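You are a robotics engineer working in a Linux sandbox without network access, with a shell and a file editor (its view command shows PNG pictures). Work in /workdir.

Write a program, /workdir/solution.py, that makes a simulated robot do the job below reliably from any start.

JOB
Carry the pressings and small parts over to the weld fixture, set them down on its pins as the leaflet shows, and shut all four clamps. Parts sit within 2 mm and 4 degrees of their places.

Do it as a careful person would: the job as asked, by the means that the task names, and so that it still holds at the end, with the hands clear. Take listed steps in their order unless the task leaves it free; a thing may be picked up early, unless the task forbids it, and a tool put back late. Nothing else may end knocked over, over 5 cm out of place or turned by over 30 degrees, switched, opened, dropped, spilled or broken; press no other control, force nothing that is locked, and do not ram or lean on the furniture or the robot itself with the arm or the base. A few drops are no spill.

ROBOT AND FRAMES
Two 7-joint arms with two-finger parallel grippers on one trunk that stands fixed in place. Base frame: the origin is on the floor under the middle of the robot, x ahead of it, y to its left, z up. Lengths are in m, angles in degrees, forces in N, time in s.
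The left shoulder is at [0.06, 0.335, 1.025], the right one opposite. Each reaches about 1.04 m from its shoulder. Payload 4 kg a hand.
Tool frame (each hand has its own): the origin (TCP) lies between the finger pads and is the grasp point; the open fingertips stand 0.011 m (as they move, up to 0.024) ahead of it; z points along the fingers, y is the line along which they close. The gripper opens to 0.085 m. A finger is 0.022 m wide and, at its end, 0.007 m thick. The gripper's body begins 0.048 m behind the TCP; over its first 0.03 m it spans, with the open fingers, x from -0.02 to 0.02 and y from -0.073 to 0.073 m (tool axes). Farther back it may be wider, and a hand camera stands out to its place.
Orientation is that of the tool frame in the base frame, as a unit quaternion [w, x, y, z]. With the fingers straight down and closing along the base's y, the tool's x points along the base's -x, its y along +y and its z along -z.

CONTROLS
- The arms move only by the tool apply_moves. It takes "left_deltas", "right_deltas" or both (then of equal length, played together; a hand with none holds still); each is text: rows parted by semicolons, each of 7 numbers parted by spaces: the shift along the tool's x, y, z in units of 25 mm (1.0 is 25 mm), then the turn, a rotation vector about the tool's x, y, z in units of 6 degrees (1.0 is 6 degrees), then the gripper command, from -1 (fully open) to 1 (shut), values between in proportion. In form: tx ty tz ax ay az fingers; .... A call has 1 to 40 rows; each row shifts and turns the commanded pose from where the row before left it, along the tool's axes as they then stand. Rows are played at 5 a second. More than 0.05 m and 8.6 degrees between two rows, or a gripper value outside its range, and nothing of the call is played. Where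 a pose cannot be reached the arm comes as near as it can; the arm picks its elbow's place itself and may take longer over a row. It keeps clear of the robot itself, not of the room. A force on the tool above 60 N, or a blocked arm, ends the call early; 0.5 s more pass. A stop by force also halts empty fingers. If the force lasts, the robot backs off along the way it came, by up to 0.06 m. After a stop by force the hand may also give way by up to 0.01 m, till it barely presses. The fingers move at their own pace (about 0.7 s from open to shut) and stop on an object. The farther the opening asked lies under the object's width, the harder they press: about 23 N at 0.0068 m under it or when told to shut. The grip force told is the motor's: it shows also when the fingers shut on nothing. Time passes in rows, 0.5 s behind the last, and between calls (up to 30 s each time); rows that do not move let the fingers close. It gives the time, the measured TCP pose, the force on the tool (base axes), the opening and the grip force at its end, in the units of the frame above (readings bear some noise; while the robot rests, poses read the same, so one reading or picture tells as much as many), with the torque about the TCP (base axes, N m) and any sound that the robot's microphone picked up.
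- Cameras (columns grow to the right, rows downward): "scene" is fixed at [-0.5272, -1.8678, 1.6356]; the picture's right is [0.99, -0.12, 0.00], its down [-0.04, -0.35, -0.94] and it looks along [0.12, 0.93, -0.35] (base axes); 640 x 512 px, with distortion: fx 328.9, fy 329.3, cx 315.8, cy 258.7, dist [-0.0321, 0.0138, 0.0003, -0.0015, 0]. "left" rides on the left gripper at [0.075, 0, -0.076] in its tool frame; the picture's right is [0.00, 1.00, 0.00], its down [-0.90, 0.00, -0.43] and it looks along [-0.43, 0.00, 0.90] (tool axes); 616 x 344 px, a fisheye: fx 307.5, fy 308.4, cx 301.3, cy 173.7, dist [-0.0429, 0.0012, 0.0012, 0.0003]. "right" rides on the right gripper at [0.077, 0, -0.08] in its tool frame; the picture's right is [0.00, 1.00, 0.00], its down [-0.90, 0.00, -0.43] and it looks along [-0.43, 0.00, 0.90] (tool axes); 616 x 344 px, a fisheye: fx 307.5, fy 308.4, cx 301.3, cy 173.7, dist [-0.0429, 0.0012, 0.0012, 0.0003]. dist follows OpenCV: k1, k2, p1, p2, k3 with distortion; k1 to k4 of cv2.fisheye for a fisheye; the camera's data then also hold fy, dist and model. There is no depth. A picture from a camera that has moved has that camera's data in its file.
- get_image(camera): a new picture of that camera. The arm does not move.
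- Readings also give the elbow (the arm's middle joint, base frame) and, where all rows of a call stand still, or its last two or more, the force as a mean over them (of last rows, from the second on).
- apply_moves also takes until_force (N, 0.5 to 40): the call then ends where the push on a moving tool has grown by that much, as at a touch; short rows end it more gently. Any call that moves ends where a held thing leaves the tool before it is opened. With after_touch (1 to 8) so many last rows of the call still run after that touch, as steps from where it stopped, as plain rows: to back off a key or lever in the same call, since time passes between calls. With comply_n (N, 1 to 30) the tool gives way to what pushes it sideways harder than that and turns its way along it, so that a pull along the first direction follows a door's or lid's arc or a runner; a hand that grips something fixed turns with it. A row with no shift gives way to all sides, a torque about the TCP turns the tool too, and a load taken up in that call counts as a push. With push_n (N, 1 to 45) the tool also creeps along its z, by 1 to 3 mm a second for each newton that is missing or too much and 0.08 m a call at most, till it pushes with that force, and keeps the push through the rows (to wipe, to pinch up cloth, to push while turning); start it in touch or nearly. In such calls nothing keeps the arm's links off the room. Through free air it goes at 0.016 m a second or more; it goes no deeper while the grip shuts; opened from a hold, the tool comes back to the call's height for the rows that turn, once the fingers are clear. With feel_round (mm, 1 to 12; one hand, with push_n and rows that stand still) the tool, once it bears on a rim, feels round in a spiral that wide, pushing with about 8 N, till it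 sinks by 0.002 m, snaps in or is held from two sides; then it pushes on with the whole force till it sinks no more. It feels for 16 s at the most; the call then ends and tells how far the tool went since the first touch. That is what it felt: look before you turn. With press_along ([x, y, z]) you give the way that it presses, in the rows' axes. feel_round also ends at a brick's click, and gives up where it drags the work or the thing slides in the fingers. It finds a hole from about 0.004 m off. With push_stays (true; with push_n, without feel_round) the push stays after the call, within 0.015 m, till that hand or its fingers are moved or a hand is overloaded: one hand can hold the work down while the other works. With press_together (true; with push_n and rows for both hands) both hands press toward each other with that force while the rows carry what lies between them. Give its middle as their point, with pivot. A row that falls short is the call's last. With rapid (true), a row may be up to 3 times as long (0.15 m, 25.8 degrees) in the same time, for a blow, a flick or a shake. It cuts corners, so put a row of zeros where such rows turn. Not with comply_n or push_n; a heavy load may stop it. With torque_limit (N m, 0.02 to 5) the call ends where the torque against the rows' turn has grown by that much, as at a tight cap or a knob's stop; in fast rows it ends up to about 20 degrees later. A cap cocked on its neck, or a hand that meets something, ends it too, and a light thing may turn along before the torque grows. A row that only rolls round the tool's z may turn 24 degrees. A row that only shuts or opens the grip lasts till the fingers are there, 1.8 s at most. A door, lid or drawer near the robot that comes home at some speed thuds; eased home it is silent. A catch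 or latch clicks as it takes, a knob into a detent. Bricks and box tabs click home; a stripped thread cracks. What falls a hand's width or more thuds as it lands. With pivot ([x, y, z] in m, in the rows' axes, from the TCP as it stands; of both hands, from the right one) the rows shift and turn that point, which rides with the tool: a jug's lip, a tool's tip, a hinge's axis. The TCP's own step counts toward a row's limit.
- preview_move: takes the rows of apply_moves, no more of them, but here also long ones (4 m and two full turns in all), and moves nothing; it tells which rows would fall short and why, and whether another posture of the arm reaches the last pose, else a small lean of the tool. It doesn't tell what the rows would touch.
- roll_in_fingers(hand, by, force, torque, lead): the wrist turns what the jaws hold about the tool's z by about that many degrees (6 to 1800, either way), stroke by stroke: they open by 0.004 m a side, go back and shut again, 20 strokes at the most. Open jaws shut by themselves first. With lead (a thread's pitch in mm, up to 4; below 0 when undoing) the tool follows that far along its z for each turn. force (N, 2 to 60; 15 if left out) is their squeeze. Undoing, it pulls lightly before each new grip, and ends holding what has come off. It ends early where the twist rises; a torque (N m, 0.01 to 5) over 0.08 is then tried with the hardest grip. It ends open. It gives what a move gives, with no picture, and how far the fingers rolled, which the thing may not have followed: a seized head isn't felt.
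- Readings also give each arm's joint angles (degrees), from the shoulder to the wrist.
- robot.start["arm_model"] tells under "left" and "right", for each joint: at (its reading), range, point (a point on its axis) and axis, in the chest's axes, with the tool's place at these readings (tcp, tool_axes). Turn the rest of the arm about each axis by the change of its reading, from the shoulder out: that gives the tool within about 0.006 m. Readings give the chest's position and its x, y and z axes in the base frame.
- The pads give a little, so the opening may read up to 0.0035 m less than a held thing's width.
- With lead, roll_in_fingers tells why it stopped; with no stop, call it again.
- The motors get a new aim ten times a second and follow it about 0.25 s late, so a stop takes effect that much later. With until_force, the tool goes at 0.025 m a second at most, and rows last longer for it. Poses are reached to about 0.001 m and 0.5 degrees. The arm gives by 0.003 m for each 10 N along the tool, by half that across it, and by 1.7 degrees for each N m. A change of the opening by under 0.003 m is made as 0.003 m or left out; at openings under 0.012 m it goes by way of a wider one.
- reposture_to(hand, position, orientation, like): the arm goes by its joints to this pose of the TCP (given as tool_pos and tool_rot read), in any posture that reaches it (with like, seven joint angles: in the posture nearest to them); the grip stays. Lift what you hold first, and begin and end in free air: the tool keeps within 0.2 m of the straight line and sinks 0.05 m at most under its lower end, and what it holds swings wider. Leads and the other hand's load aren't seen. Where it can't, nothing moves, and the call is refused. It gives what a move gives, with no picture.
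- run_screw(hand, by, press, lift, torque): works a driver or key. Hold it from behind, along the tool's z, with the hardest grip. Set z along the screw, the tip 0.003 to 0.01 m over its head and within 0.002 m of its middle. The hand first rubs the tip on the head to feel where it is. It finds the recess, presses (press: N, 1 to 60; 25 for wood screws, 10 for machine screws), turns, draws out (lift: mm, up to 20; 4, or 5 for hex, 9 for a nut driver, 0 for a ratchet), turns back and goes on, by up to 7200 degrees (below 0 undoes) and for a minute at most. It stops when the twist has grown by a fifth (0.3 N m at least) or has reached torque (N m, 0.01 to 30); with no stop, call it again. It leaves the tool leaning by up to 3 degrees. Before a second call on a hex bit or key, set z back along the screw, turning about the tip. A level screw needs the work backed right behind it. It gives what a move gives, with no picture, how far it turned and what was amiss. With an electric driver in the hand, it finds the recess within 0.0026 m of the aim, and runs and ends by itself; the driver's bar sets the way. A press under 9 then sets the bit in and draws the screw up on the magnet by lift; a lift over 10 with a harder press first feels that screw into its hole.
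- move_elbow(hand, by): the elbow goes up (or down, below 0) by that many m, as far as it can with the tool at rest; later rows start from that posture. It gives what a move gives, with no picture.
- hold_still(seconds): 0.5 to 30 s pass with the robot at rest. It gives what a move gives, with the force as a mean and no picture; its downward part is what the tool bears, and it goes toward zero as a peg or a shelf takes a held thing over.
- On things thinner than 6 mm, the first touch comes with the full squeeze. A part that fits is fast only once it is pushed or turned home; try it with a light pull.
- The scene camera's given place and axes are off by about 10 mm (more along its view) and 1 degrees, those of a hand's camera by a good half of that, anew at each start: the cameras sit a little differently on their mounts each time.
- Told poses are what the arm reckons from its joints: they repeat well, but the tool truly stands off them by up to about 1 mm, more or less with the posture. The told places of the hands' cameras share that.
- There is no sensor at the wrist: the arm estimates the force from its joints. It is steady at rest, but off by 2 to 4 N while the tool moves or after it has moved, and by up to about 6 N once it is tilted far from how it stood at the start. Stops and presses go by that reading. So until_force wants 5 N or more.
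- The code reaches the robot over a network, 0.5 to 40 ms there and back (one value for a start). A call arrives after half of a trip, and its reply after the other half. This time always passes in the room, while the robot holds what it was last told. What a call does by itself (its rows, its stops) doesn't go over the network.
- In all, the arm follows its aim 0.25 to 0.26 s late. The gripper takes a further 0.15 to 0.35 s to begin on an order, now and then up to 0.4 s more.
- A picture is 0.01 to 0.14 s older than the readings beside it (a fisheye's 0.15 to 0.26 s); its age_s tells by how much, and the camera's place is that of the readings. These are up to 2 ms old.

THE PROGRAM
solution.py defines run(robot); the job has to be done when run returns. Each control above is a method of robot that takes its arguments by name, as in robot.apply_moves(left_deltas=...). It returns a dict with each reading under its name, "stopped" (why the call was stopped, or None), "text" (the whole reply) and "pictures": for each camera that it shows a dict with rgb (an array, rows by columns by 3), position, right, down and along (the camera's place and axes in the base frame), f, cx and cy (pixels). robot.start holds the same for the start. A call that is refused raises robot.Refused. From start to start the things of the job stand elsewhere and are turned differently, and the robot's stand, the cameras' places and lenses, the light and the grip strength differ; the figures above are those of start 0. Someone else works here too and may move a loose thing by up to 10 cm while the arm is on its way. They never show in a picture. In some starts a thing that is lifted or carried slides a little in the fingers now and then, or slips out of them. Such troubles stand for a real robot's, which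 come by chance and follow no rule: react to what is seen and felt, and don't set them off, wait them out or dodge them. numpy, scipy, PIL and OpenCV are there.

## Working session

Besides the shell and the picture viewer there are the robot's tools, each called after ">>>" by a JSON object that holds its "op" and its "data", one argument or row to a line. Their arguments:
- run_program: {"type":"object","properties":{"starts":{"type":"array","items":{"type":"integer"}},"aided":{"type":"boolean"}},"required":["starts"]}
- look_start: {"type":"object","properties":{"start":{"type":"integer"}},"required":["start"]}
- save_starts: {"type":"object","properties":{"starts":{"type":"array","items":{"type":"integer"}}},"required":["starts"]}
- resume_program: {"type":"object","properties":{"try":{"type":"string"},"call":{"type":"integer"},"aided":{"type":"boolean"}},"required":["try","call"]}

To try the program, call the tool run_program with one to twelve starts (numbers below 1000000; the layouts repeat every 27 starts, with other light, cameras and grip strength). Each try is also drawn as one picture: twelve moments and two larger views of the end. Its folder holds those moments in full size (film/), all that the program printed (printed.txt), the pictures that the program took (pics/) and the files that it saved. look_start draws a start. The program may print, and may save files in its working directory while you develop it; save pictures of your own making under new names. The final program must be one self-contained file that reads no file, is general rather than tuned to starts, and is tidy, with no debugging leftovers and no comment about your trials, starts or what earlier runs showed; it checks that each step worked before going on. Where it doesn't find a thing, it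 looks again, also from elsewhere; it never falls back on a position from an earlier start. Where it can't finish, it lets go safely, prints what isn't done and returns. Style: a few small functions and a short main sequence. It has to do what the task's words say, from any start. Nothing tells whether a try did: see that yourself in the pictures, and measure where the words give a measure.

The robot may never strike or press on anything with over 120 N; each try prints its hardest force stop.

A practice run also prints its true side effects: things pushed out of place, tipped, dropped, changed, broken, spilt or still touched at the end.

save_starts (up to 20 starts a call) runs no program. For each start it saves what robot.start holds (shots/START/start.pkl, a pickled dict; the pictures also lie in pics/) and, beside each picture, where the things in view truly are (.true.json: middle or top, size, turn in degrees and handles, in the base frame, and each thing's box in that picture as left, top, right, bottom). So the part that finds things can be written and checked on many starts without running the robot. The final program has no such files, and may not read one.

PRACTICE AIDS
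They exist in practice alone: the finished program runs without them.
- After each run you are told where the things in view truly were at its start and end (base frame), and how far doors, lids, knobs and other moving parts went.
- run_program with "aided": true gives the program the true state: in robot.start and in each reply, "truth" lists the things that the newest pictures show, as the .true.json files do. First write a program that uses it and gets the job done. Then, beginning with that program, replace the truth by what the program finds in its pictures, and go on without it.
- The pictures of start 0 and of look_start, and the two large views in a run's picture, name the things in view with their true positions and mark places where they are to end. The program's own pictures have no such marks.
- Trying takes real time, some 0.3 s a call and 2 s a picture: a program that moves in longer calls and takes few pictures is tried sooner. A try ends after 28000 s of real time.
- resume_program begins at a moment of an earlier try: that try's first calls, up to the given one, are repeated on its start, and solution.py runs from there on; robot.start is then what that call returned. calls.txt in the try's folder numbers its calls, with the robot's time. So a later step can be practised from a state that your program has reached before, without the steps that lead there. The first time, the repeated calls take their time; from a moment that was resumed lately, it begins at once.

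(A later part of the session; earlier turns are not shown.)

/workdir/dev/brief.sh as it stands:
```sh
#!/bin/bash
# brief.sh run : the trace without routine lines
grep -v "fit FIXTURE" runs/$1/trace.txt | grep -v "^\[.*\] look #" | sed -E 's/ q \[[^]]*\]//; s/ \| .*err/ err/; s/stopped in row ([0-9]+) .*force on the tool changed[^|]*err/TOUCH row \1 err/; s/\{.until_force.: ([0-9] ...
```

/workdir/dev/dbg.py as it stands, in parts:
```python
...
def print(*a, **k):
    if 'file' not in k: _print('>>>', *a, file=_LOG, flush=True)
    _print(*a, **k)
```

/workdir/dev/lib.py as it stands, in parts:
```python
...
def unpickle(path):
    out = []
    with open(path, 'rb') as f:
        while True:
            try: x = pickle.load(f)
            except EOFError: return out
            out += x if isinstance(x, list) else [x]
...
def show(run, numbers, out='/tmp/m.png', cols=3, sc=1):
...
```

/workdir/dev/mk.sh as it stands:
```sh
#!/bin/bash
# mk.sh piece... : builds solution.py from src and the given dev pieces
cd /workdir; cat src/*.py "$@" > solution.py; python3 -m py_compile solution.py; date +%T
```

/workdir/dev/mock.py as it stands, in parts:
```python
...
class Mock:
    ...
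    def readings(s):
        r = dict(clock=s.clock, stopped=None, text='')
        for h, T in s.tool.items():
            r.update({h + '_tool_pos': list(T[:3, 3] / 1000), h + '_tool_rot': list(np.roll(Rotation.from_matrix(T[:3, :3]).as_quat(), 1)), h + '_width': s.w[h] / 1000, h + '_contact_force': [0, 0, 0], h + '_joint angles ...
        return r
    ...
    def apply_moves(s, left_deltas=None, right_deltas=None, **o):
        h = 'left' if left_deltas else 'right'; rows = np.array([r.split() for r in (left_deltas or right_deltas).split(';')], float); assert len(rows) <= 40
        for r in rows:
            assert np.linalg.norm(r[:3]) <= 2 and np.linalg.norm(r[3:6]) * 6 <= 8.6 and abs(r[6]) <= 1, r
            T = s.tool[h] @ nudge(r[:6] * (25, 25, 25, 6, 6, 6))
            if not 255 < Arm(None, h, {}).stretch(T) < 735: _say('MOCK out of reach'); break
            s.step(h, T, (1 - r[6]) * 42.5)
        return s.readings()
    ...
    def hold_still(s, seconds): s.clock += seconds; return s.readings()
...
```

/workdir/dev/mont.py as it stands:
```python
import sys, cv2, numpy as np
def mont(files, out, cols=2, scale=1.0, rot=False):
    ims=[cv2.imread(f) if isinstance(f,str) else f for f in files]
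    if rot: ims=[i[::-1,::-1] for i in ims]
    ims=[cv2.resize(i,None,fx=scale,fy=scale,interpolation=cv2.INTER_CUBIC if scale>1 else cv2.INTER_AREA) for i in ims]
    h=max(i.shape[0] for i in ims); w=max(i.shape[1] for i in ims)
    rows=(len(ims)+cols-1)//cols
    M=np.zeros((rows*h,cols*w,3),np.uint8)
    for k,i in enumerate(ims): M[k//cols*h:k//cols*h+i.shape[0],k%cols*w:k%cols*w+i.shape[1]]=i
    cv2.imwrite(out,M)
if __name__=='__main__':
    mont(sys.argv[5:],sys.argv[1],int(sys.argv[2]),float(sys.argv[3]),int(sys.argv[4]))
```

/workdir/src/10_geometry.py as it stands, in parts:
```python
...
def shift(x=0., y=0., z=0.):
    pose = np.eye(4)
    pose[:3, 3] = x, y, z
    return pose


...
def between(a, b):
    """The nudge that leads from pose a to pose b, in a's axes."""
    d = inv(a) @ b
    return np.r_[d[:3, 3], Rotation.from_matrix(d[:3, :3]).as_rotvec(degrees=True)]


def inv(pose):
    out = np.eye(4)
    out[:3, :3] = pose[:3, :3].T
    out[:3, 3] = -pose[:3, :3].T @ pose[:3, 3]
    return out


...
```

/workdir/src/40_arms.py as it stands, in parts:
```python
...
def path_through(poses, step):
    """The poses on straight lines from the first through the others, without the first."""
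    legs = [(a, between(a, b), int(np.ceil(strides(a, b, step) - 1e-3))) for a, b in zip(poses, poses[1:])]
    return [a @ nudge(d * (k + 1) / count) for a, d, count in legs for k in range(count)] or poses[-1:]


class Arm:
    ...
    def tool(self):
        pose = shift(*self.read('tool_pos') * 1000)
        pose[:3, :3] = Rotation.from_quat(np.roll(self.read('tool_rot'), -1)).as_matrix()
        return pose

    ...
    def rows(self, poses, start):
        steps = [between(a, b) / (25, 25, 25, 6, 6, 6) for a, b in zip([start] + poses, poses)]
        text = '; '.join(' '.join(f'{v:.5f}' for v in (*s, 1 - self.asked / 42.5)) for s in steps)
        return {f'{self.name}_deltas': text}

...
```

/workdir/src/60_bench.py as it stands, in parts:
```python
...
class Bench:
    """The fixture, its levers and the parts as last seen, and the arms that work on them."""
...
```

```bash
cd /workdir && grep -n -E "FAIL" runs/011_start2/trace.txt runs/011_start7/trace.txt | cut -c1-520; sed -n '/458.1/,/483.8/p' runs/011_start2/trace.txt | cut -c1-200 | head -14; ls runs/011_start2; sed -n '318,330p' runs/011_start2/calls.txt | cut -c1-250
```

```text
runs/011_start2/trace.txt:108:[163.1  334]   move set_down<assemble 13 {'until_force': 10} FAIL stopped in row 4 (left hand): the force on the tool changed by as much as was asked; the commanded pose now lies on the row's line, as far along as the tool got | clock: 163.1 left_tool_pos: [0.7119, -0.0131, 0.8617] left_tool_rot: [-0.164, -0.646, 0.69, -0.283] left_contact_force: [-3.3, 2.7, 0.7] left_moment: [0.06, -0.14, -0.16] left_width: 0.0307 left_finge err [ 33.2  -9.3 -45.4  -0.5  -0.4  -0. ] F [-3.3  2.7  0.7]
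runs/011_start2/trace.txt:411:[482.4  988]   move shut<run 4  FAIL None | clock: 482.4 left_tool_pos: [0.6406, 0.1102, 0.9482] left_tool_rot: [-0.015, 1.0, 0.013, 0.005] left_contact_force: [0.0, -1.4, -2.4] left_moment: [0.26, -0.07, -0.04] left_width: 0.036 left_finger_fo err [  5.8 -20.9  -2.9   1.7   0.6  -1.6] F [ 0.  -1.4 -2.4] w 36.0 q [ 16  48 -13  51  12  82 -28] 
runs/011_start2/trace.txt:439:[519.7 1053]   move shut<run 2 {'until_force': 30} FAIL None | clock: 519.7 left_tool_pos: [0.2799, 0.5396, 1.0603] left_tool_rot: [-0.061, 0.919, 0.353, 0.164] left_contact_force: [-0.8, 1.1, 0.2] left_moment: [-0.09, -0.35, 0.01] left_width: 0.0853 left_finger_ err [-5.9  0.5  1.9 -0.2 -1.3  0.1] F [-12.3  -7.   -6.8] w 17.7 q [  7  63 -38  42  28  93 -31] 
runs/011_start2/trace.txt:441:[522.6 1058]   move shut<run 4  FAIL None | clock: 522.6 left_tool_pos: [0.2801, 0.5399, 1.0601] left_tool_rot: [-0.061, 0.919, 0.354, 0.163] left_contact_force: [-1.5, 0.5, 1.1] left_moment: [-0.01, -0.39, 0.01] left_width: 0.0853 left_finger_ err [ 2.2 -5.9 -5.7  0.3  1.1 -0.3] F [-1.8  0.4 -0.5] w 36.0 q [  9  60 -38  34  27 100 -29] 
runs/011_start2/trace.txt:501:[605.1 1211]   move shut<run 3  FAIL None | clock: 605.1 left_tool_pos: [0.2803, 0.5404, 1.0599] left_tool_rot: [-0.063, 0.919, 0.352, 0.163] left_contact_force: [-0.6, 0.2, -0.4] left_moment: [0.29, -0.15, -0.05] left_width: 0.0847 left_finger err [ 1.9 -3.5 -6.9  0.3 -0.  -0.6] F [-1.   0.7 -0.4] w 36.0 q [ 22  59  42  33 -35  95  90] 
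runs/011_start7/trace.txt:127:[180.9  371]   move set_down<assemble 3  FAIL None | clock: 180.9 left_tool_pos: [0.2794, 0.5398, 1.0598] left_tool_rot: [-0.061, 0.92, 0.353, 0.161] left_contact_force: [-0.5, -1.1, 3.1] left_moment: [0.23, -0.09, -0.07] left_width: 0.024 left_finger_f err [-7.3 -1.7 19.7 -0.6  0.3  0.3] F [ 1.4 -0.7  1.6] w 45.6 q [ 14  78  15   2 -34 103  72] 
runs/011_start7/trace.txt:361:[419.6  880]   move pick_up<assemble 10 {'until_force': 20} FAIL stopped in row 8 (right hand): the held thing left the tool; the commanded pose is now the measured one | clock: 419.6 left_tool_pos: [0.2801, 0.54, 1.06] left_tool_rot: [-0.064, 0.919, 0.353, 0.164] left_contact_force: [0.5, 0.0, 1.0] left_moment: [-0.01, -0.01, 0.07] left_width: 0.0547 left_finger_force err [-11.3   0.6   7.2   0.2  -0.1  -0.2] F [0.9 2.9 4.3] w 0.0 q [ 29  53  -7 123  -9 -53   8] 
runs/011_start7/trace.txt:495:[584.8 1224]   move shut<run 4  FAIL None | clock: 584.8 left_tool_pos: [0.2801, 0.5401, 1.0603] left_tool_rot: [-0.061, 0.92, 0.354, 0.16] left_contact_force: [-0.1, -1.0, 2.4] left_moment: [0.23, -0.14, -0.01] left_width: 0.0852 left_finger_f err [  4.8   7.7 -11.4  -0.7   1.4   0.7] F [ 0.9 -1.2 -0.2] w 36.0 q [  2  57 -40  40  29  98 -27] 
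runs/011_start7/trace.txt:523:[622.9 1283]   move shut<run 2 {'until_force': 30} FAIL None | clock: 622.9 left_tool_pos: [0.7149, 0.1062, 0.9095] left_tool_rot: [-0.057, -0.703, 0.706, -0.061] left_contact_force: [26.6, 3.5, -13.5] left_moment: [0.53, -0.49, 0.22] left_width: 0.0177 left_fing err [-6.3 -1.1 -0.5  0.2 -0.4 -0. ] F [ 26.6   3.5 -13.5] w 17.7 q [  8  62 -28  34  16  83  68] 
runs/011_start7/trace.txt:525:[626.6 1288]   move shut<run 3  FAIL None | clock: 626.6 left_tool_pos: [0.7011, 0.0906, 0.9518] left_tool_rot: [-0.073, -0.695, 0.713, -0.057] left_contact_force: [-0.5, -0.6, 1.4] left_moment: [0.31, -0.31, 0.2] left_width: 0.036 left_finger_ err [10.5 12.5 -5.7 -1.5  0.6  1. ] F [-0.5 -0.6  1.4] w 36.0 q [ 10  61 -29  28  15  91  68] 
runs/011_start7/trace.txt:555:[666.6 1362]   move shut<run 3  FAIL None | clock: 666.6 left_tool_pos: [0.2797, 0.5402, 1.0598] left_tool_rot: [-0.061, 0.919, 0.352, 0.165] left_contact_force: [1.2, -2.3, 3.2] left_moment: [0.38, -0.01, 0.11] left_width: 0.0852 left_finger_f err [-0.4  6.4 -4.5 -1.6 -0.1  0.2] F [-1.8 -0.1  0.9] w 36.0 q [ 23  60  43  33 -26  93  90] 
[458.1  942]   move sweep<shut 16   err [ 0.6  0.5 -0.5 -0.  -0.1 -0.1] F [-1.3 -0.2  0.1] w 85.3 q [ 93  54  73 129  17 -21 -73] 
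[458.1  945] look #83 left shut<run
[458.1  946]     fit FIXTURE fixture_in<see_lever q 0.81 moved [-1.4 -0.3  0.2  0.   0.1 -0. ] [-1.4 -0.3  0.2] yaw -0.0 tilt 0.1 
[458.1  946]     fit LEVER see_lever<shut q 0.55 moved [-0.   0.  -0.1  0.  -7.6 -0. ] [-80.1 107.7  60.3] yaw -0.5 tilt 85.1 
>>>    lever before 85.14156118944922
[458.1  946]     fit FIXTURE fixture_in<shut q 0.81 moved [-1.4 -0.3  0.2  0.   0.1 -0. ] [-1.4 -0.3  0.2] yaw -0.0 tilt 0.1 
[461.3  948]   move shut<run 3   err [-0.7  0.1  0.6  0.1  0.1 -0.1] F [-0.4  0.8  1.3] w 36.0 q [ 90  64  67 131  10 -28 -75] 
[464.6  952]   move shut<run 14 {'until_force': 10}  err [-0.3 -0.4  0.1 -0.   0.1 -0.1] F [0.2 0.6 1.1] w 36.0 q [ 88  76  62 129   2 -34 -79] 
[465.9  954]   move grip<shut 1   err [-0.   2.2  0.4 -0.2 -0.   0. ] F [ 0.5 -2.9  1.1] w 17.7 q [ 89  76  62 129   2 -34 -79] 
[467.1  957]   move shut<run 3 {'until_force': 30}  err [-0.8  1.8  0.4 -0.2 -0.4  0.3] F [-0.8 -3.  -3.9] w 17.7 q [ 85  68  61 128  12 -30 -78] 
[468.2  960]   move shut<run 3 {'until_force': 30}  err [ 0.7  1.8 -0.2 -0.3  0.1 -0. ] F [-0.8 -4.8 -4.2] w 17.7 q [ 82  60  59 126  19 -24 -77] 
[469.5  962]   move shut<run 3 {'until_force': 30}  err [ 0.7  2.  -0.1  0.   0.1  0. ] F [ 2.1 -8.9 -3.8] w 17.7 q [ 76  51  54 123  26 -16 -76] 
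[470.6  964]   move shut<run 3 {'until_force': 30}  err [-0.5  1.8  0.3 -0.1 -0.2  0.1] F [  1.4 -11.4  -4.8] w 17.7 q [ 68  43  44 118  32  -6 -75] 
[471.8  967]   move shut<run 3 {'until_force': 30}  err [-0.3  1.7  0.3 -0.1 -0.1  0.2] F [  3.7 -13.   -6.6] w 17.7 q [ 56  37  28 113  36   5 -71] 
calls.txt
film
film.png
fits.pkl
pics
printed.txt
shots.pkl
solution.py
trace.txt
318 442.8 s hold_still
319 442.8 s get_image
320 444.2 s apply_moves
321 445.3 s hold_still
322 445.3 s get_image
323 446.2 s apply_moves
324 448.2 s apply_moves
325 449.2 s hold_still
326 449.3 s get_image
327 450.4 s apply_moves
328 451.4 s apply_moves
329 452.4 s hold_still
330 452.5 s get_image
```

```bash
cd /workdir && sed -n '112,132p' runs/011_start7/trace.txt | grep -v "fit FIXTURE" | cut -c1-200; sed -n '348,385p' runs/011_start7/trace.txt | grep -v "fit FIXTURE" | cut -c1-200; python3 -c "
import sys; sys.path.insert(0,'dev')
from lib import *
V=unpickle('runs/011_start7/shots.pkl'); print(list(V[30]['read'].keys()))"
```

```text
[171.8  350]   move set_down<assemble 2   err [ 1.2 -0.4 -0.5 -0.2  0.   0.2] F [0.3 0.9 1. ] w 30.8 q [ 15  69  13  18 -30  95  77] 
[171.8  353] look #29 right set_down<assemble
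[171.8  353]     fit CHANNEL see_in_hand<set_down q 0.36 moved [ 0.5 -0.3 -0.1 -0.2 -0.5  0. ] [  2.    0.5 107.9] yaw 0.3 tilt 4.5 
[171.8  353]     fit CHANNEL see_in_hand<set_down q 0.37 moved [ 0.7 -0.3  3.6  0.2 -0.4 -0. ] [  2.    0.5 107.5] yaw 0.2 tilt 4.4 
[171.8  353]     fit CHANNEL see_in_hand<set_down q 0.39 moved [ 0.9 -0.3  7.3  0.4 -0.4 -0.1] [  2.    0.4 107.3] yaw 0.2 tilt 4.4 
[173.7  355]   move set_down<assemble 1   err [-0.6 -0.1  0.2 -0.1 -0.1 -0.1] F [ 1.  -0.6  1.7] w 30.8 q [ 15  68  13  20 -29  94  77] 
[176.9  361]   move set_down<assemble 13 {'until_force': 10}  err [ 3.6 -1.5  1.   0.1  0.5  0.3] F [-2.2  1.8  1.8] w 30.8 q [ 15  73  12  21 -30  90  78] 
[176.9  365] look #30 right set_down<assemble
[176.9  365]     fit CHANNEL see_in_hand<set_down q 0.50 moved [ 0.  -0.1  0.8 -0.7  0.  -0.1] [ 0.1  4.  44.8] yaw 0.0 tilt 2.9 
[176.9  365]     fit CHANNEL see_in_hand<set_down q 0.48 moved [ 0.2 -0.   4.6 -0.6  0.  -0.1] [ 0.1  4.  44.6] yaw 0.0 tilt 2.8 
[176.9  365]     fit CHANNEL see_in_hand<set_down q 0.50 moved [ 0.4 -0.   8.2 -0.2  0.1 -0.1] [ 0.1  4.  44.2] yaw -0.0 tilt 2.8 
>>>    in hand at seat (4.862781071564449, 1.1434833056250682, 2.891771446966426)
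[179.1  369]   move grip<set_down 1   err [-1.8  1.7 -0.9  0.4 -0.5 -0.4] F [1.8 0.2 1.5] w 45.6 q [ 15  74  12  18 -29  92  78] 
[180.9  371]   move set_down<assemble 3  FAIL None | clock: 180.9 left_tool_pos: [0.2794, 0.5398, 1.0598] left_tool_rot: [-0.061, 0.92, 0.353, 0.161] left_contact_force: [-0.5, -1.1, 3.1] left_moment:
[180.9  374] look #31 right set_down<assemble
[180.9  375]     fit CHANNEL refit<set_down q 0.85 moved [-0.1 -1.4 -2.3 -0.6 -1.4 -0. ] [ 1.6 -1.5 41.4] yaw 0.5 tilt 1.5 
>>>    seated (1.4425300856802878, -2.2589430140276363, 1.5103257389668432) 0.8504122800096368
[183.4  377]   move set_down<assemble 3   err [ 0.2 -0.5  0.2  0.1 -0.1 -0. ] F [ 1.5 -0.1  1.7] w 45.6 q [ 17  58  15  36 -32  84  83] 
[183.4  377] PLAN crush tube [-85.4 282.3   0. ] yaw 2.4 tilt 0.0 cost 1.4 right w 17.3 tilt 20 twist 4 -32 to [ 0.  70.  45.5] yaw -0.0 tilt 0.0 out [0. 0. 0.] [0. 0. 0.]
[402.1  851]     fit BRACKET refit<set_down q 0.81 moved [ 0.6 -0.   2.7  0.7 -2.7 -0.1] [  2.7 -69.2  56.6] yaw 0.3 tilt 2.7 
>>>    seated (0.6249883203149514, 2.7237728399018124, 2.759631092153199) 0.8139166602074545
[404.3  853]   move set_down<assemble 3   err [-0.2  0.6 -0.2  0.2 -0.2 -0.1] F [0.3 1.7 4.2] w 54.7 q [ 53  39  46  98 -46  14  17] 
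[404.3  853] PLAN weld nut [-120.    69.6    0. ] yaw 24.1 tilt 0.0 cost 7.7 right w 18.5 tilt 57 twist -15 49 to [ 0. 70. 76.] yaw 60.0 tilt 0.0 out [-42. -19.  30.] [0. 0. 0.]
[407.1  857]   move sweep<pick_up 8   err [ 1.4 -0.4  0.3 -0.4  0.   0.1] F [0.7 1.8 4.3] w 84.8 q [ 36  28  -6 130 -27 -37  15] 
[407.8  858]   move pick_up<assemble 1   err [-0.1  0.1  0.7  0.3  0.3  0.1] F [0.4 3.6 4.1] w 84.8 q [ 34  28  -6 130 -25 -38  14] 
[407.8  861] look #76 right pick_up<assemble
[407.8  861]     fit NUT refit<pick_up q 0.90 moved [0.4 0.7 0.  0.  0.  2.6] [-119.9   70.4    0. ] yaw 26.7 tilt 0.0 
[410.7  864]   move pick_up<assemble 4   err [-1.6 -0.1 -1.   0.2 -0.1 -0.1] F [0.4 3.6 2.6] w 33.7 q [ 31  45  -8 132 -14 -55   8] 
[410.7  867] look #77 right pick_up<assemble
[410.7  867]     fit NUT refit<pick_up q 0.80 moved [-0.2 -0.2  0.   0.   0.   1.8] [-120.1   70.1    0. ] yaw 28.5 tilt 0.0 
[416.6  874]   move pick_up<assemble 21 {'until_force': 10}  err [-0.2  0.   0.6 -0.2 -0.2  0. ] F [-0.2  1.7  4.5] w 33.7 q [ 29  58  -7 122  -9 -57   7] 
[417.7  877]   move grip<pick_up 1   err [ 0.4  0.1 -0.2 -0.1  0.   0.1] F [0.2 2.2 4.1] w 21.9 q [ 29  58  -7 122  -9 -57   7] 
[419.6  880]   move pick_up<assemble 10 {'until_force': 20} FAIL stopped in row 8 (right hand): the held thing left the tool; the commanded pose is now the measured one | clock: 419.6 left_tool_pos: [
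[420.9  882]   move grip<put_back 1   err [ 0.2 -0.   0.   0.   0.   0. ] F [0.7 2.4 4.3] w 32.8 q [ 29  53  -7 123  -9 -53   7] 
[423.1  887]   move put_back<pick_up 8   err [-0.2 -0.  -0.1  0.2 -0.1 -0.2] F [2.6 2.4 3.8] w 32.8 q [ 30  28  -7 131 -14 -36  10] 
[425.8  891]   move sweep<look_at 8   err [-0.6 -1.  -0.3 -0.1  0.2 -0.1] F [-0.5  1.4  2.3] w 84.8 q [ 94  57  82  99 -50  44 -13] 
[425.8  894] look #78 right look_at<seek
[430.2  898]   move sweep<look_at 14   err [-0.8 -0.7  0.6 -0.1  0.3  0.5] F [2.7 0.4 3.6] w 84.8 q [ 31  34  29  98 -64  54 105] 
[430.2  901] look #79 right look_at<seek
[430.2  902] found weld nut [-120.5   66.3    0. ] yaw 20.3 tilt 0.0 0.56
[430.2  903] PLAN weld nut [-120.5   66.3    0. ] yaw 20.3 tilt 0.0 cost 6.8 right w 18.5 tilt 57 twist -21 49 to [ 0. 70. 76.] yaw 60.0 tilt 0.0 out [-43. -16.  30.] [0. 0. 0.]
[435.3  908]   move sweep<pick_up 10   err [ 0.1  0.5 -0.8  0.3  0.  -0.3] F [1.1 3.  3.1] w 84.8 q [  85   41   61  131 -160   32  128] 
[436.0  909]   move pick_up<assemble 1   err [ 0.4 -0.7  0.6 -0.1  0.1  0.2] F [1.1 3.5 3.2] w 84.8 q [  86   42   62  130 -159   32  126] 
[436.0  912] look #80 right pick_up<assemble
[436.0  912]     fit NUT refit<pick_up q 0.86 moved [0.  0.7 0.  0.  0.  0.7] [-120.7   67.     0. ] yaw 21.0 tilt 0.0 
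[438.9  914]   move pick_up<assemble 4   err [-0.8 -0.2 -0.2 -0.  -0.1  0.1] F [0.3 2.3 4.3] w 33.7 q [  82   61   59  133 -166   49  119] 
[438.9  918] look #81 right pick_up<assemble
[438.9  918]     fit NUT refit<pick_up q 0.81 moved [-0.2 -0.2  0.   0.   0.   4.8] [-120.8   66.7    0. ] yaw 25.8 tilt 0.0 
[445.0  925]   move pick_up<assemble 22 {'until_force': 10}  err [ 0.4  0.1  0.2 -0.  -0.1  0.1] F [1.  1.9 2.7] w 33.7 q [  73   73   53  124 -168   57  120] 
[446.3  927]   move grip<pick_up 1   err [ 0.1 -0.1 -0.1  0.   0.   0. ] F [0.9 2.5 3.3] w 21.9 q [  73   73   53  124 -168   57  120] 
[448.8  931]   move pick_up<assemble 10 {'until_force': 20}  err [-0.   0.5  0.3 -0.  -0.1  0.1] F [1.3 3.5 3.3] w 21.9 q [  74   66   56  125 -162   54  120] 
[450.4  934]   move pick_up<assemble 5   err [ 0.8 -0.7 -1.   0.5  0.1 -0.3] F [-0.1  2.2  3.7] w 21.9 q [  77   44   62  124 -145   38  118] 
[450.4  938] look #82 right pick_up<assemble
[450.4  938]     fit NUT see_in_hand<pick_up q 0.89 moved [ 0.  -0.3 -1.5  0.  -0.7  0. ] [-121.3   66.5  168.7] yaw 26.4 tilt 0.9 
[453.2  941]   move sweep<set_down 6   err [-0.5 -0.2  0.2 -0.1 -0.   0.1] F [2.2 2.2 1. ] w 21.9 q [  38   53   50   90 -107   69  114] 
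[454.0  942]   move set_down<assemble 1   err [-0.2  0.2 -0.1 -0.1 -0.   0.1] F [2.2 1.6 2.3] w 21.9 q [  38   53   50   90 -107   69  114] 
[454.0  945] look #83 right set_down<assemble
['stopped', 'clock', 'left_tool_pos', 'left_tool_rot', 'left_contact_force', 'left_moment', 'left_width', 'left_finger_force', 'left_joint angles', 'left_elbow', 'right_tool_pos', 'right_tool_rot', 'right_contact_force', 'right_moment', 'right_width', 'right_finger_force', 'right_joint angles', 'right_elbow', 'chest position', 'chest axes', 'left_mean force', 'right_mean force', "right joints allow a turn about the tool's z of", "left joints allow a turn about the tool's z of"]
```

```bash
cd /workdir && python3 -c "
import sys; sys.path.insert(0,'dev')
from lib import *
show('011_start2',[26,29],cols=1,sc=2)"
```

```text
(no output)
```

View /tmp/m.png

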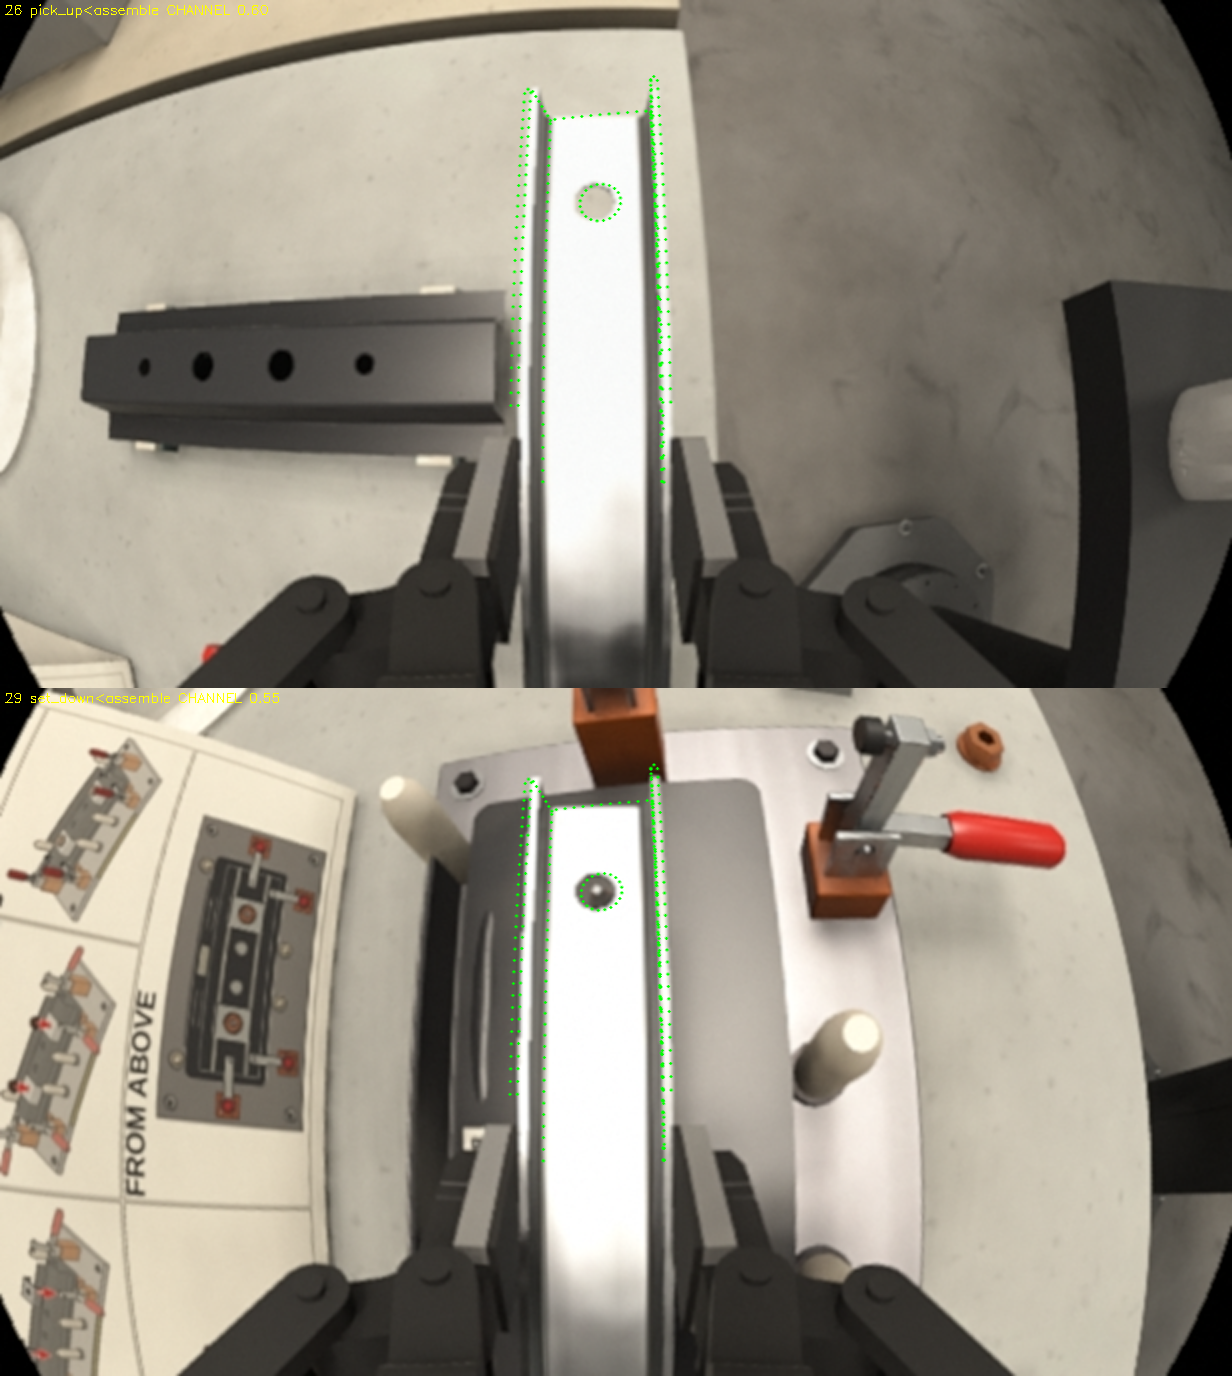

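```bash
cd /workdir && grep -E "look #|PLAN" runs/011_start2/trace.txt | sed -E 's/^\[[^]]*\] //; s/<assemble//' | awk '/PLAN/{printf "\n%s %s:", $2,$3} /look/{printf " %s%s", $2, substr($4,1,1)}' | tail -10; echo; grep -E "look #|PLAN" runs/011_start7/trace.txt | sed -E 's/^\[[^]]*\] //; s/<assemble//' | awk '/PLAN/{printf "\n%s %s:", $2,$3} /look/{printf " %s%s", $2, substr($4,1,1)}' | tail -10
python3 -c "
import sys; sys.path.insert(0,'dev')
from lib import *
show('011_start2',[49,50,53,56,57,59,63,64,65,66,67,68],cols=3,sc=1)"
```

```text
 #0e #1e #2l #3l #4l #5l #6l #7l #8l #9l #10l #11l #12l #13l #14l #15l #16l
floor pressing: #17p #18p #19p #20s #21s #22s #23s
channel [-172.8: #24p #25p #26p #27s #28s #29s #30s
crush tube: #31p #32p #33p #34s #35s #36s #37s
crush tube: #38p #39p #40p #41s #42s #43s #44s #45s
cross member: #46p #47p #48p #49s #50s #51s #52s #53s
seat bracket: #54p #55p #56p #57s #58s #59s #60s
seat bracket: #61p #62p #63p #64s #65s #66s #67s #68s
weld nut: #69p #70p #71p #72s #73s #74s #75s
weld nut: #76p #77p #78p #79s #80s #81s #82s #83s #84s #85s #86s #87s #88s #89s #90s
channel [: #25p #26p #27p #28s #29s #30s #31s
crush tube: #32p #33p #34p #35s #36s #37s #38s #39s
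crush tube: #40p #41p #42p #43s #44s #45s #46s #47s
cross member: #48p #49p #50p #51s #52s #53s #54s #55s
seat bracket: #56p #57p #58l #59l
seat bracket: #60p #61p #62p #63s #64s #65s #66s #67s
seat bracket: #68p #69p #70p #71s #72s #73s #74s #75s
weld nut: #76p #77p #78l #79l
weld nut: #80p #81p #82p #83s #84s #85s #86s #87s
weld nut: #88p #89p #90p #91s #92s #93s #94s #95s #96s #97s #98s #99s #100s #101s #102s
```

View /tmp/m.png

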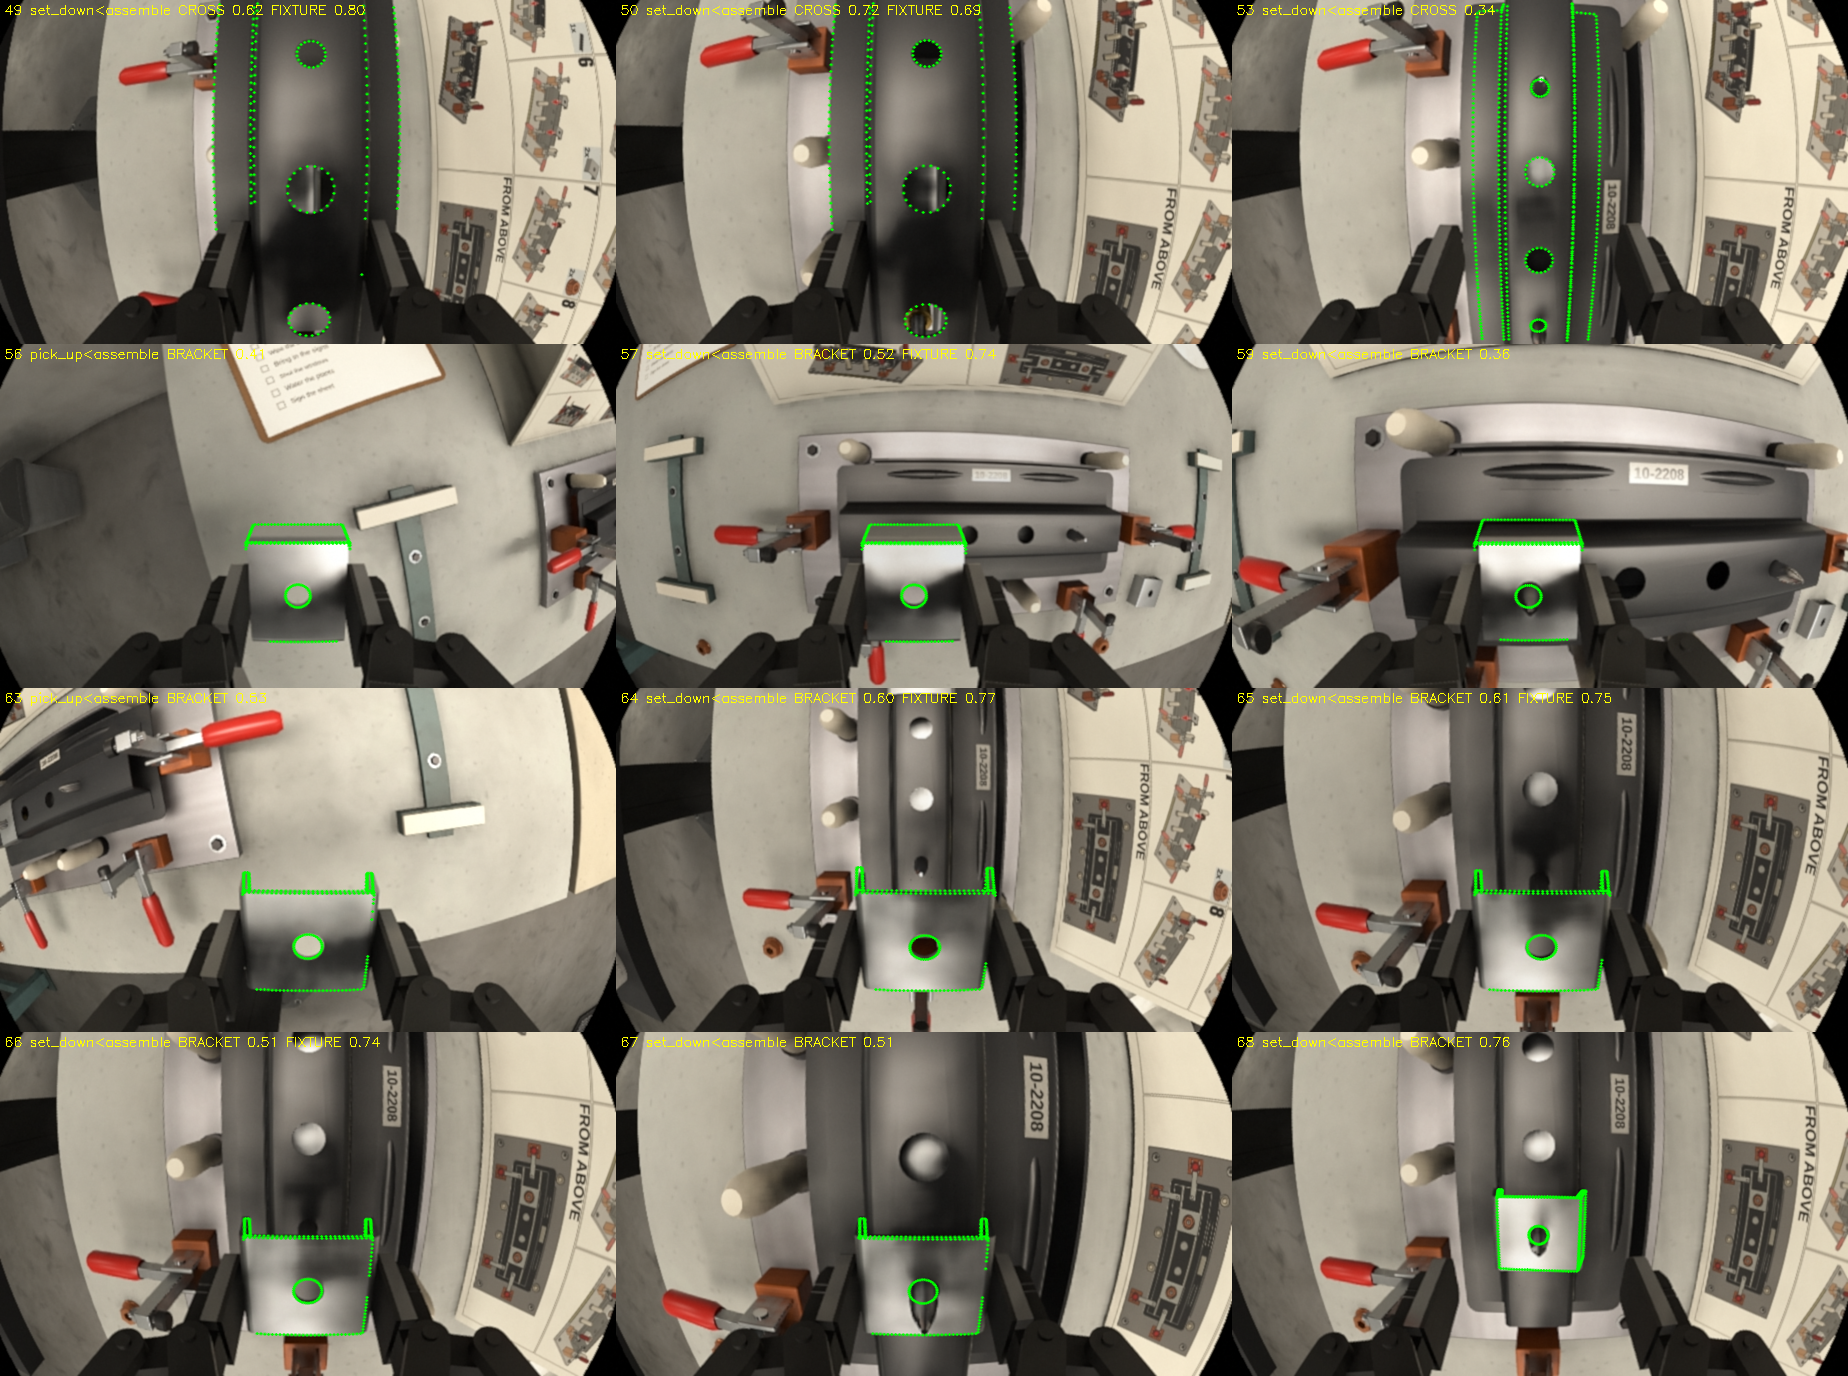

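```bash
cd /workdir && dev/brief.sh 011_start7 | awk '/PLAN seat bracket/{c++} c>=1 && c<=3' | grep -E "PLAN|fit|uf|>>>|FAIL|found|grip" | cut -c1-170 | head -42; cat shots/2/pics/*left.true.json | head -c 900
```

```text
289.0 PLAN seat bracket [2. 327.2 0.] yaw -4.5 tilt 0.0 cost 9.8 left w 40 tilt 20 twist 2 31 to [0. 70. 63.] yaw -0.0 tilt 0.0 out [0. 0. 0.] [0. 0. 0.]
301.8 fit BRACKET refit<pick_up q 0.69 moved [-0.2 0.9 0. 0. 0. -0.3] [1.9 328.1 0.] yaw -4.8 tilt 0.0 
304.4 fit BRACKET refit<pick_up q 0.65 moved [0.1 0.1 0. 0. 0. 0.] [2. 328.2 0.] yaw -4.8 tilt 0.0 
308.1 move pick_up<assemble 10 uf10 err [0.7 0. 0.4 -0.1 -0.1 0.3] F [-0.6 -1.1 2.9] w 55.3 
309.6 move grip<pick_up 1 err [-0.1 -0.2 0.1 0. 0. -0.1] F [-0.5 -0.3 2.2] w 0.0 
311.1 move grip<put_back 1 err [0.1 -0. -0.1 0. 0. 0.] F [-0.5 -0.2 2.1] w 54.7 
320.0 found seat bracket [62.6 273.2 0.] yaw 177.1 tilt 0.0 0.73
320.0 PLAN seat bracket [62.6 273.2 0.] yaw 177.1 tilt 0.0 cost 8.8 left w 40 tilt 20 twist 8 31 to [0. 70. 63.] yaw -0.0 tilt 0.0 out [0. 0. 0.] [0. 0. 0.]
325.0 fit BRACKET refit<pick_up q 0.67 moved [-0.1 0.2 0. 0. 0. -1.2] [62.5 273.4 0.] yaw -4.0 tilt 0.0 
327.6 fit BRACKET refit<pick_up q 0.56 moved [-0.2 0.2 0. 0. 0. 0.4] [62.3 273.6 0.] yaw -3.6 tilt 0.0 
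331.3 move pick_up<assemble 10 uf10 err [-0. 0.6 0.5 -0.1 -0.1 -0.1] F [1.4 -1. 0.2] w 54.7 
333.1 move grip<pick_up 1 err [-0. -0.4 -0.6 0. 0. 0.] F [0.3 -0.9 0.7] w 39.9 
335.6 move pick_up<assemble 10 uf20 err [0.5 0.6 -0.3 -0.1 -0.1 -0.1] F [-0.2 -1.6 -0.2] w 39.9 
337.1 fit BRACKET see_in_hand<pick_up q 0.43 moved [1.6 -0.8 1.9 -0. -2.8 0.] [63.4 272.8 170.9] yaw -3.5 tilt 2.8 
337.1 fit BRACKET see_in_hand<pick_up q 0.45 moved [1.6 -0.7 5.8 -0. -2.8 0.] [63.4 272.8 170.9] yaw -3.5 tilt 2.8 
337.1 fit BRACKET see_in_hand<pick_up q 0.43 moved [1.6 -0.8 9.8 -0. -2.8 0.] [63.4 272.8 170.8] yaw -3.5 tilt 2.8 
341.2 fit BRACKET see_in_hand<set_down q 0.36 moved [2.5 0. 1.1 -0. -5.4 0.] [2.1 68.9 180.4] yaw -0.0 tilt 5.5 
341.2 fit BRACKET see_in_hand<set_down q 0.33 moved [2.5 -0.1 5.1 -0. -5.4 0.] [2.1 68.8 180.3] yaw -0.0 tilt 5.5 
341.2 fit BRACKET see_in_hand<set_down q 0.33 moved [2.5 -0.1 9.1 -0. -5.4 0.] [2.1 68.8 180.3] yaw -0.0 tilt 5.5 
343.8 fit BRACKET see_in_hand<set_down q 0.61 moved [-1.5 -0.3 -5.6 -0. -0.6 0.] [-1.5 69. 111.7] yaw 0.0 tilt 0.7 
346.5 fit BRACKET see_in_hand<set_down q 0.59 moved [0.5 0.1 0.4 -0. -1.1 0.] [0.6 70.2 118.3] yaw -0.0 tilt 0.7 
351.3 move set_down<assemble 11 uf10 err [0.9 -0.3 -2.2 0.3 0.2 -0.] F [-0.7 0.6 4.2] w 39.9 
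351.3 fit BRACKET see_in_hand<set_down q 0.58 moved [-1.5 -0.1 4.3 0. 6.6 -0.] [-1.7 70.1 69.4] yaw 0.1 tilt 6.5 
>>> in hand at seat (0.984578353805874, 15.39927605005687, 6.385204051803192)
354.3 move grip<set_down 1 err [-1.5 -0.2 3.1 0.1 -0.5 0.] F [-0.1 -1.3 1.2] w 54.7 
355.3 fit BRACKET refit<set_down q 0.86 moved [1.2 0.2 2.2 0.6 -3.2 0.1] [0.4 69.8 56.2] yaw 0.1 tilt 3.1 
>>> seated (1.2340719843985326, 2.2140958515195734, 3.3014633953866475) 0.8645795729643424
357.7 PLAN seat bracket [145.1 -157.7 0.] yaw 57.6 tilt 0.0 cost 12.5 right w 40 tilt 44 twist 64 -25 to [-0. -70. 63.] yaw -0.0 tilt 0.0 out [0. 0. 0.] [0. 0. 0.]
372.7 fit BRACKET refit<pick_up q 0.74 moved [-0.3 0.1 0. 0. 0. 0.6] [144.9 -157.9 0.] yaw 58.2 tilt 0.0 
375.4 fit BRACKET refit<pick_up q 0.72 moved [0.6 -0.2 0. 0. 0. -0.5] [145.4 -157.5 0.] yaw 57.7 tilt 0.0 
379.0 move pick_up<assemble 10 uf10 err [-0.2 0.3 0.1 -0.1 0. 0.3] F [1. 1.2 3.] w 54.7 
380.3 move grip<pick_up 1 err [-0. -0.1 0.1 0. 0. 0.] F [1.8 1.6 2.] w 39.9 
382.9 move pick_up<assemble 10 uf20 err [0.7 0.5 -0.9 0.2 -0.1 -0.2] F [3.1 1.7 1.7] w 39.9 
384.5 fit BRACKET see_in_hand<pick_up q 0.76 moved [1.1 -0.7 -2.6 0. -3.7 -0.] [146.1 -156.7 166.4] yaw 57.4 tilt 3.7 
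389.1 fit BRACKET see_in_hand<set_down q 0.62 moved [-1.2 0.3 -0.2 -0. 5.9 -0.] [-0.7 -70. 178.] yaw -0.3 tilt 5.8 
391.4 fit BRACKET see_in_hand<set_down q 0.56 moved [1.7 0.2 -1.9 0. -4.1 0.] [4.1 -70. 115.2] yaw 0.6 tilt 4.0 
393.4 fit BRACKET see_in_hand<set_down q 0.68 moved [2.3 -0.2 1.3 0. -8.6 0.] [5. -68.9 118.] yaw 0.5 tilt 8.4 
398.5 move set_down<assemble 11 uf10 err [1.3 -0.5 -1. 0.1 0.1 0.1] F [-2. 1.2 6.3] w 39.9 
398.5 fit BRACKET see_in_hand<set_down q 0.94 moved [-0.5 -0.1 4.7 -0. 5.1 -0.] [2.3 -68.8 69.] yaw 0.4 tilt 4.9 
>>> in hand at seat (0.4706666652805067, 15.122568051098597, 4.88941261468863)
401.2 move grip<set_down 1 err [-0. -0.1 0. 0. 0. 0.] F [0.2 1.2 3.8] w 54.7 
402.1 fit BRACKET refit<set_down q 0.81 moved [0.6 -0. 2.7 0.7 -2.7 -0.1] [2.7 -69.2 56.6] yaw 0.3 tilt 2.7 
{"time_s": 0.0, "things": [{"name": "black floor pressing", "centre": [0.715, 0.37, 0.777], "size": [0.28, 0.112, 0.026], "yaw": 0.0, "tilt": 0, "foot_top_z": [0.764, 0.79], "box": [352, 197, 434, 311]}, {"name": "silver reinforcement channel", "centre": [0.541, -0.354, 0.748], "size": [0.19, 0.031, 0.016], "yaw": -91.0, "tilt": 0, "foot_top_z": [0.74, 0.756], "box": [19, 165, 74, 183]}, {"name": "black cross member", "centre": [0.715, -0.405, 0.779], "size": [0.26, 0.08, 0.03], "yaw": 0.0, "tilt": 0, "foot_top_z": [0.764, 0.794], "box": [22, 194, 83, 292]}, {"name": "gold crush tube", "centre": [0.6, 0.28, 0.753], "size": [0.018, 0.017, 0.026], "yaw": -147.0, "tilt": 0, "foot_top_z": [0.74, 0.766], "box": [341, 200, 353, 216]}, {"name": "silver seat bracket", "centre": [0.813, 0.482, 0.751], "size": [0.04, 0.051, 0.022], "yaw": -105.0, "tilt": 0, "foot_top_z": [0.74, 0.762]}, {"name": "
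```

```bash
cd /workdir && cat > dev/exp_aim.py <<'EOF'


def run(robot):
    np.set_printoptions(precision=1, suppress=True)
    b = Bench(robot); a = b.all_arms[0]
    T0 = a.tool
    def raw(poses, start, **o):
        r = robot.apply_moves(**a.rows(poses, start), **o); a.readings.update(r)
        t = r['text']; print(r['stopped'], '|', t[t.find('chest axes'):][90:420].replace('\n', ' '), '|', t[:60].replace('\n', ' '))
    far = shift(x=400, z=100) @ T0
    raw(path_through([T0, far], 30), T0); print('far', between(far, a.tool), a.tool[:3, 3])
    a.readings.update(robot.hold_still(seconds=1)); print('far held', between(far, a.tool)); M = a.tool
    raw(path_through([far, T0], 30), far); print('back', between(T0, a.tool), 'if reset:', between(M @ inv(far) @ T0, a.tool))
EOF
dev/mk.sh dev/exp_aim.py
```

```text
04:07:44
```

>>> {"op": "run_program", "data": {
  "starts": [0],
  "aided": true
}}

```text
start 0: the program ran to its end; ended at 8 s after 3 calls; force stops 0; side effects: none; picture: runs/012_start0/film.png
truly, at the start (base frame, m): black floor pressing middle [0.715, 0.32, 0.777], turned 0.0 degrees; silver reinforcement channel middle [0.553, -0.522, 0.748], turned 80.0 degrees; black cross member middle [0.715, -0.455, 0.779], turned 0.0 degrees; gold crush tube middle [0.547, 0.059, 0.753], turned -42.0 degrees; silver seat bracket middle [0.547, -0.16, 0.751], turned -160.0 degrees; coppered weld nut middle [0.761, 0.228, 0.747], turned -34.0 degrees; gold crush tube middle [0.574, 0.224, 0.753], turned -117.0 degrees; silver seat bracket middle [0.812, -0.346, 0.751], turned -11.0 degrees; coppered weld nut middle [0.526, -0.298, 0.747], turned 109.0 degrees; left front clamp lever middle [0.6, 0.038, 0.805], turned to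 95.0 degrees (shut 0.0, open 95.0); left end clamp lever middle [0.715, 0.133, 0.835], turned to 95.0 degrees (shut 0.0, open 95.0); right front clamp lever middle [0.6, -0.178, 0.805], turned to 95.0 degrees (shut 0.0, open 95.0); right end clamp lever middle [0.715, -0.273, 0.835], turned to 95.0 degrees (shut 0.0, open 95.0)
truly, at the end (base frame, m): black floor pressing middle [0.715, 0.32, 0.777], turned 0.0 degrees; silver reinforcement channel middle [0.553, -0.522, 0.748], turned 80.0 degrees; black cross member middle [0.715, -0.455, 0.779], turned 0.0 degrees; gold crush tube middle [0.547, 0.059, 0.753], turned -42.0 degrees; silver seat bracket middle [0.547, -0.16, 0.751], turned -160.0 degrees; coppered weld nut middle [0.761, 0.228, 0.747], turned -34.0 degrees; gold crush tube middle [0.574, 0.224, 0.753], turned -117.0 degrees; silver seat bracket middle [0.812, -0.346, 0.751], turned -11.0 degrees; coppered weld nut middle [0.526, -0.298, 0.747], turned 109.0 degrees; right front clamp lever middle [0.6, -0.178, 0.805], turned to 95.0 degrees (shut 0.0, open 95.0); right end clamp lever middle [0.715, -0.273, 0.835], turned to 95.0 degrees (shut 0.0, open 95.0); left front clamp lever middle [0.6, 0.038, 0.805], turned to 95.0 degrees (shut 0.0, open 95.0)
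truly, parts that move: left front clamp lever turns from 0 (shut) to 95 (open) degrees: 95 at the start, 95 to 95 on the way, 95 at the end; left end clamp lever turns from 0 (shut) to 95 (open) degrees: 95 at the start, 95 to 95 on the way, 95 at the end; right front clamp lever turns from 0 (shut) to 95 (open) degrees: 95 at the start, 95 to 95 on the way, 95 at the end; right end clamp lever turns from 0 (shut) to 95 (open) degrees: 95 at the start, 95 to 95 on the way, 95 at the end
None |  | clock: 2.2 left_tool_pos: [0.6737, 0.1363, 1.0693] left_tool
far [252.6   0.3  63.6   0.    0.    0. ] [ 673.7  136.3 1069.3]
far held [252.6   0.4  63.4  -0.   -0.1  -0. ]
None |  | clock: 7.6 left_tool_pos: [0.273, 0.1353, 0.9701] left_tool_
back [253.3  -0.7  62.8  -0.   -0.2  -0. ] if reset: [ 0.9 -1.1 -1.4 -0.  -0.1 -0. ]
```

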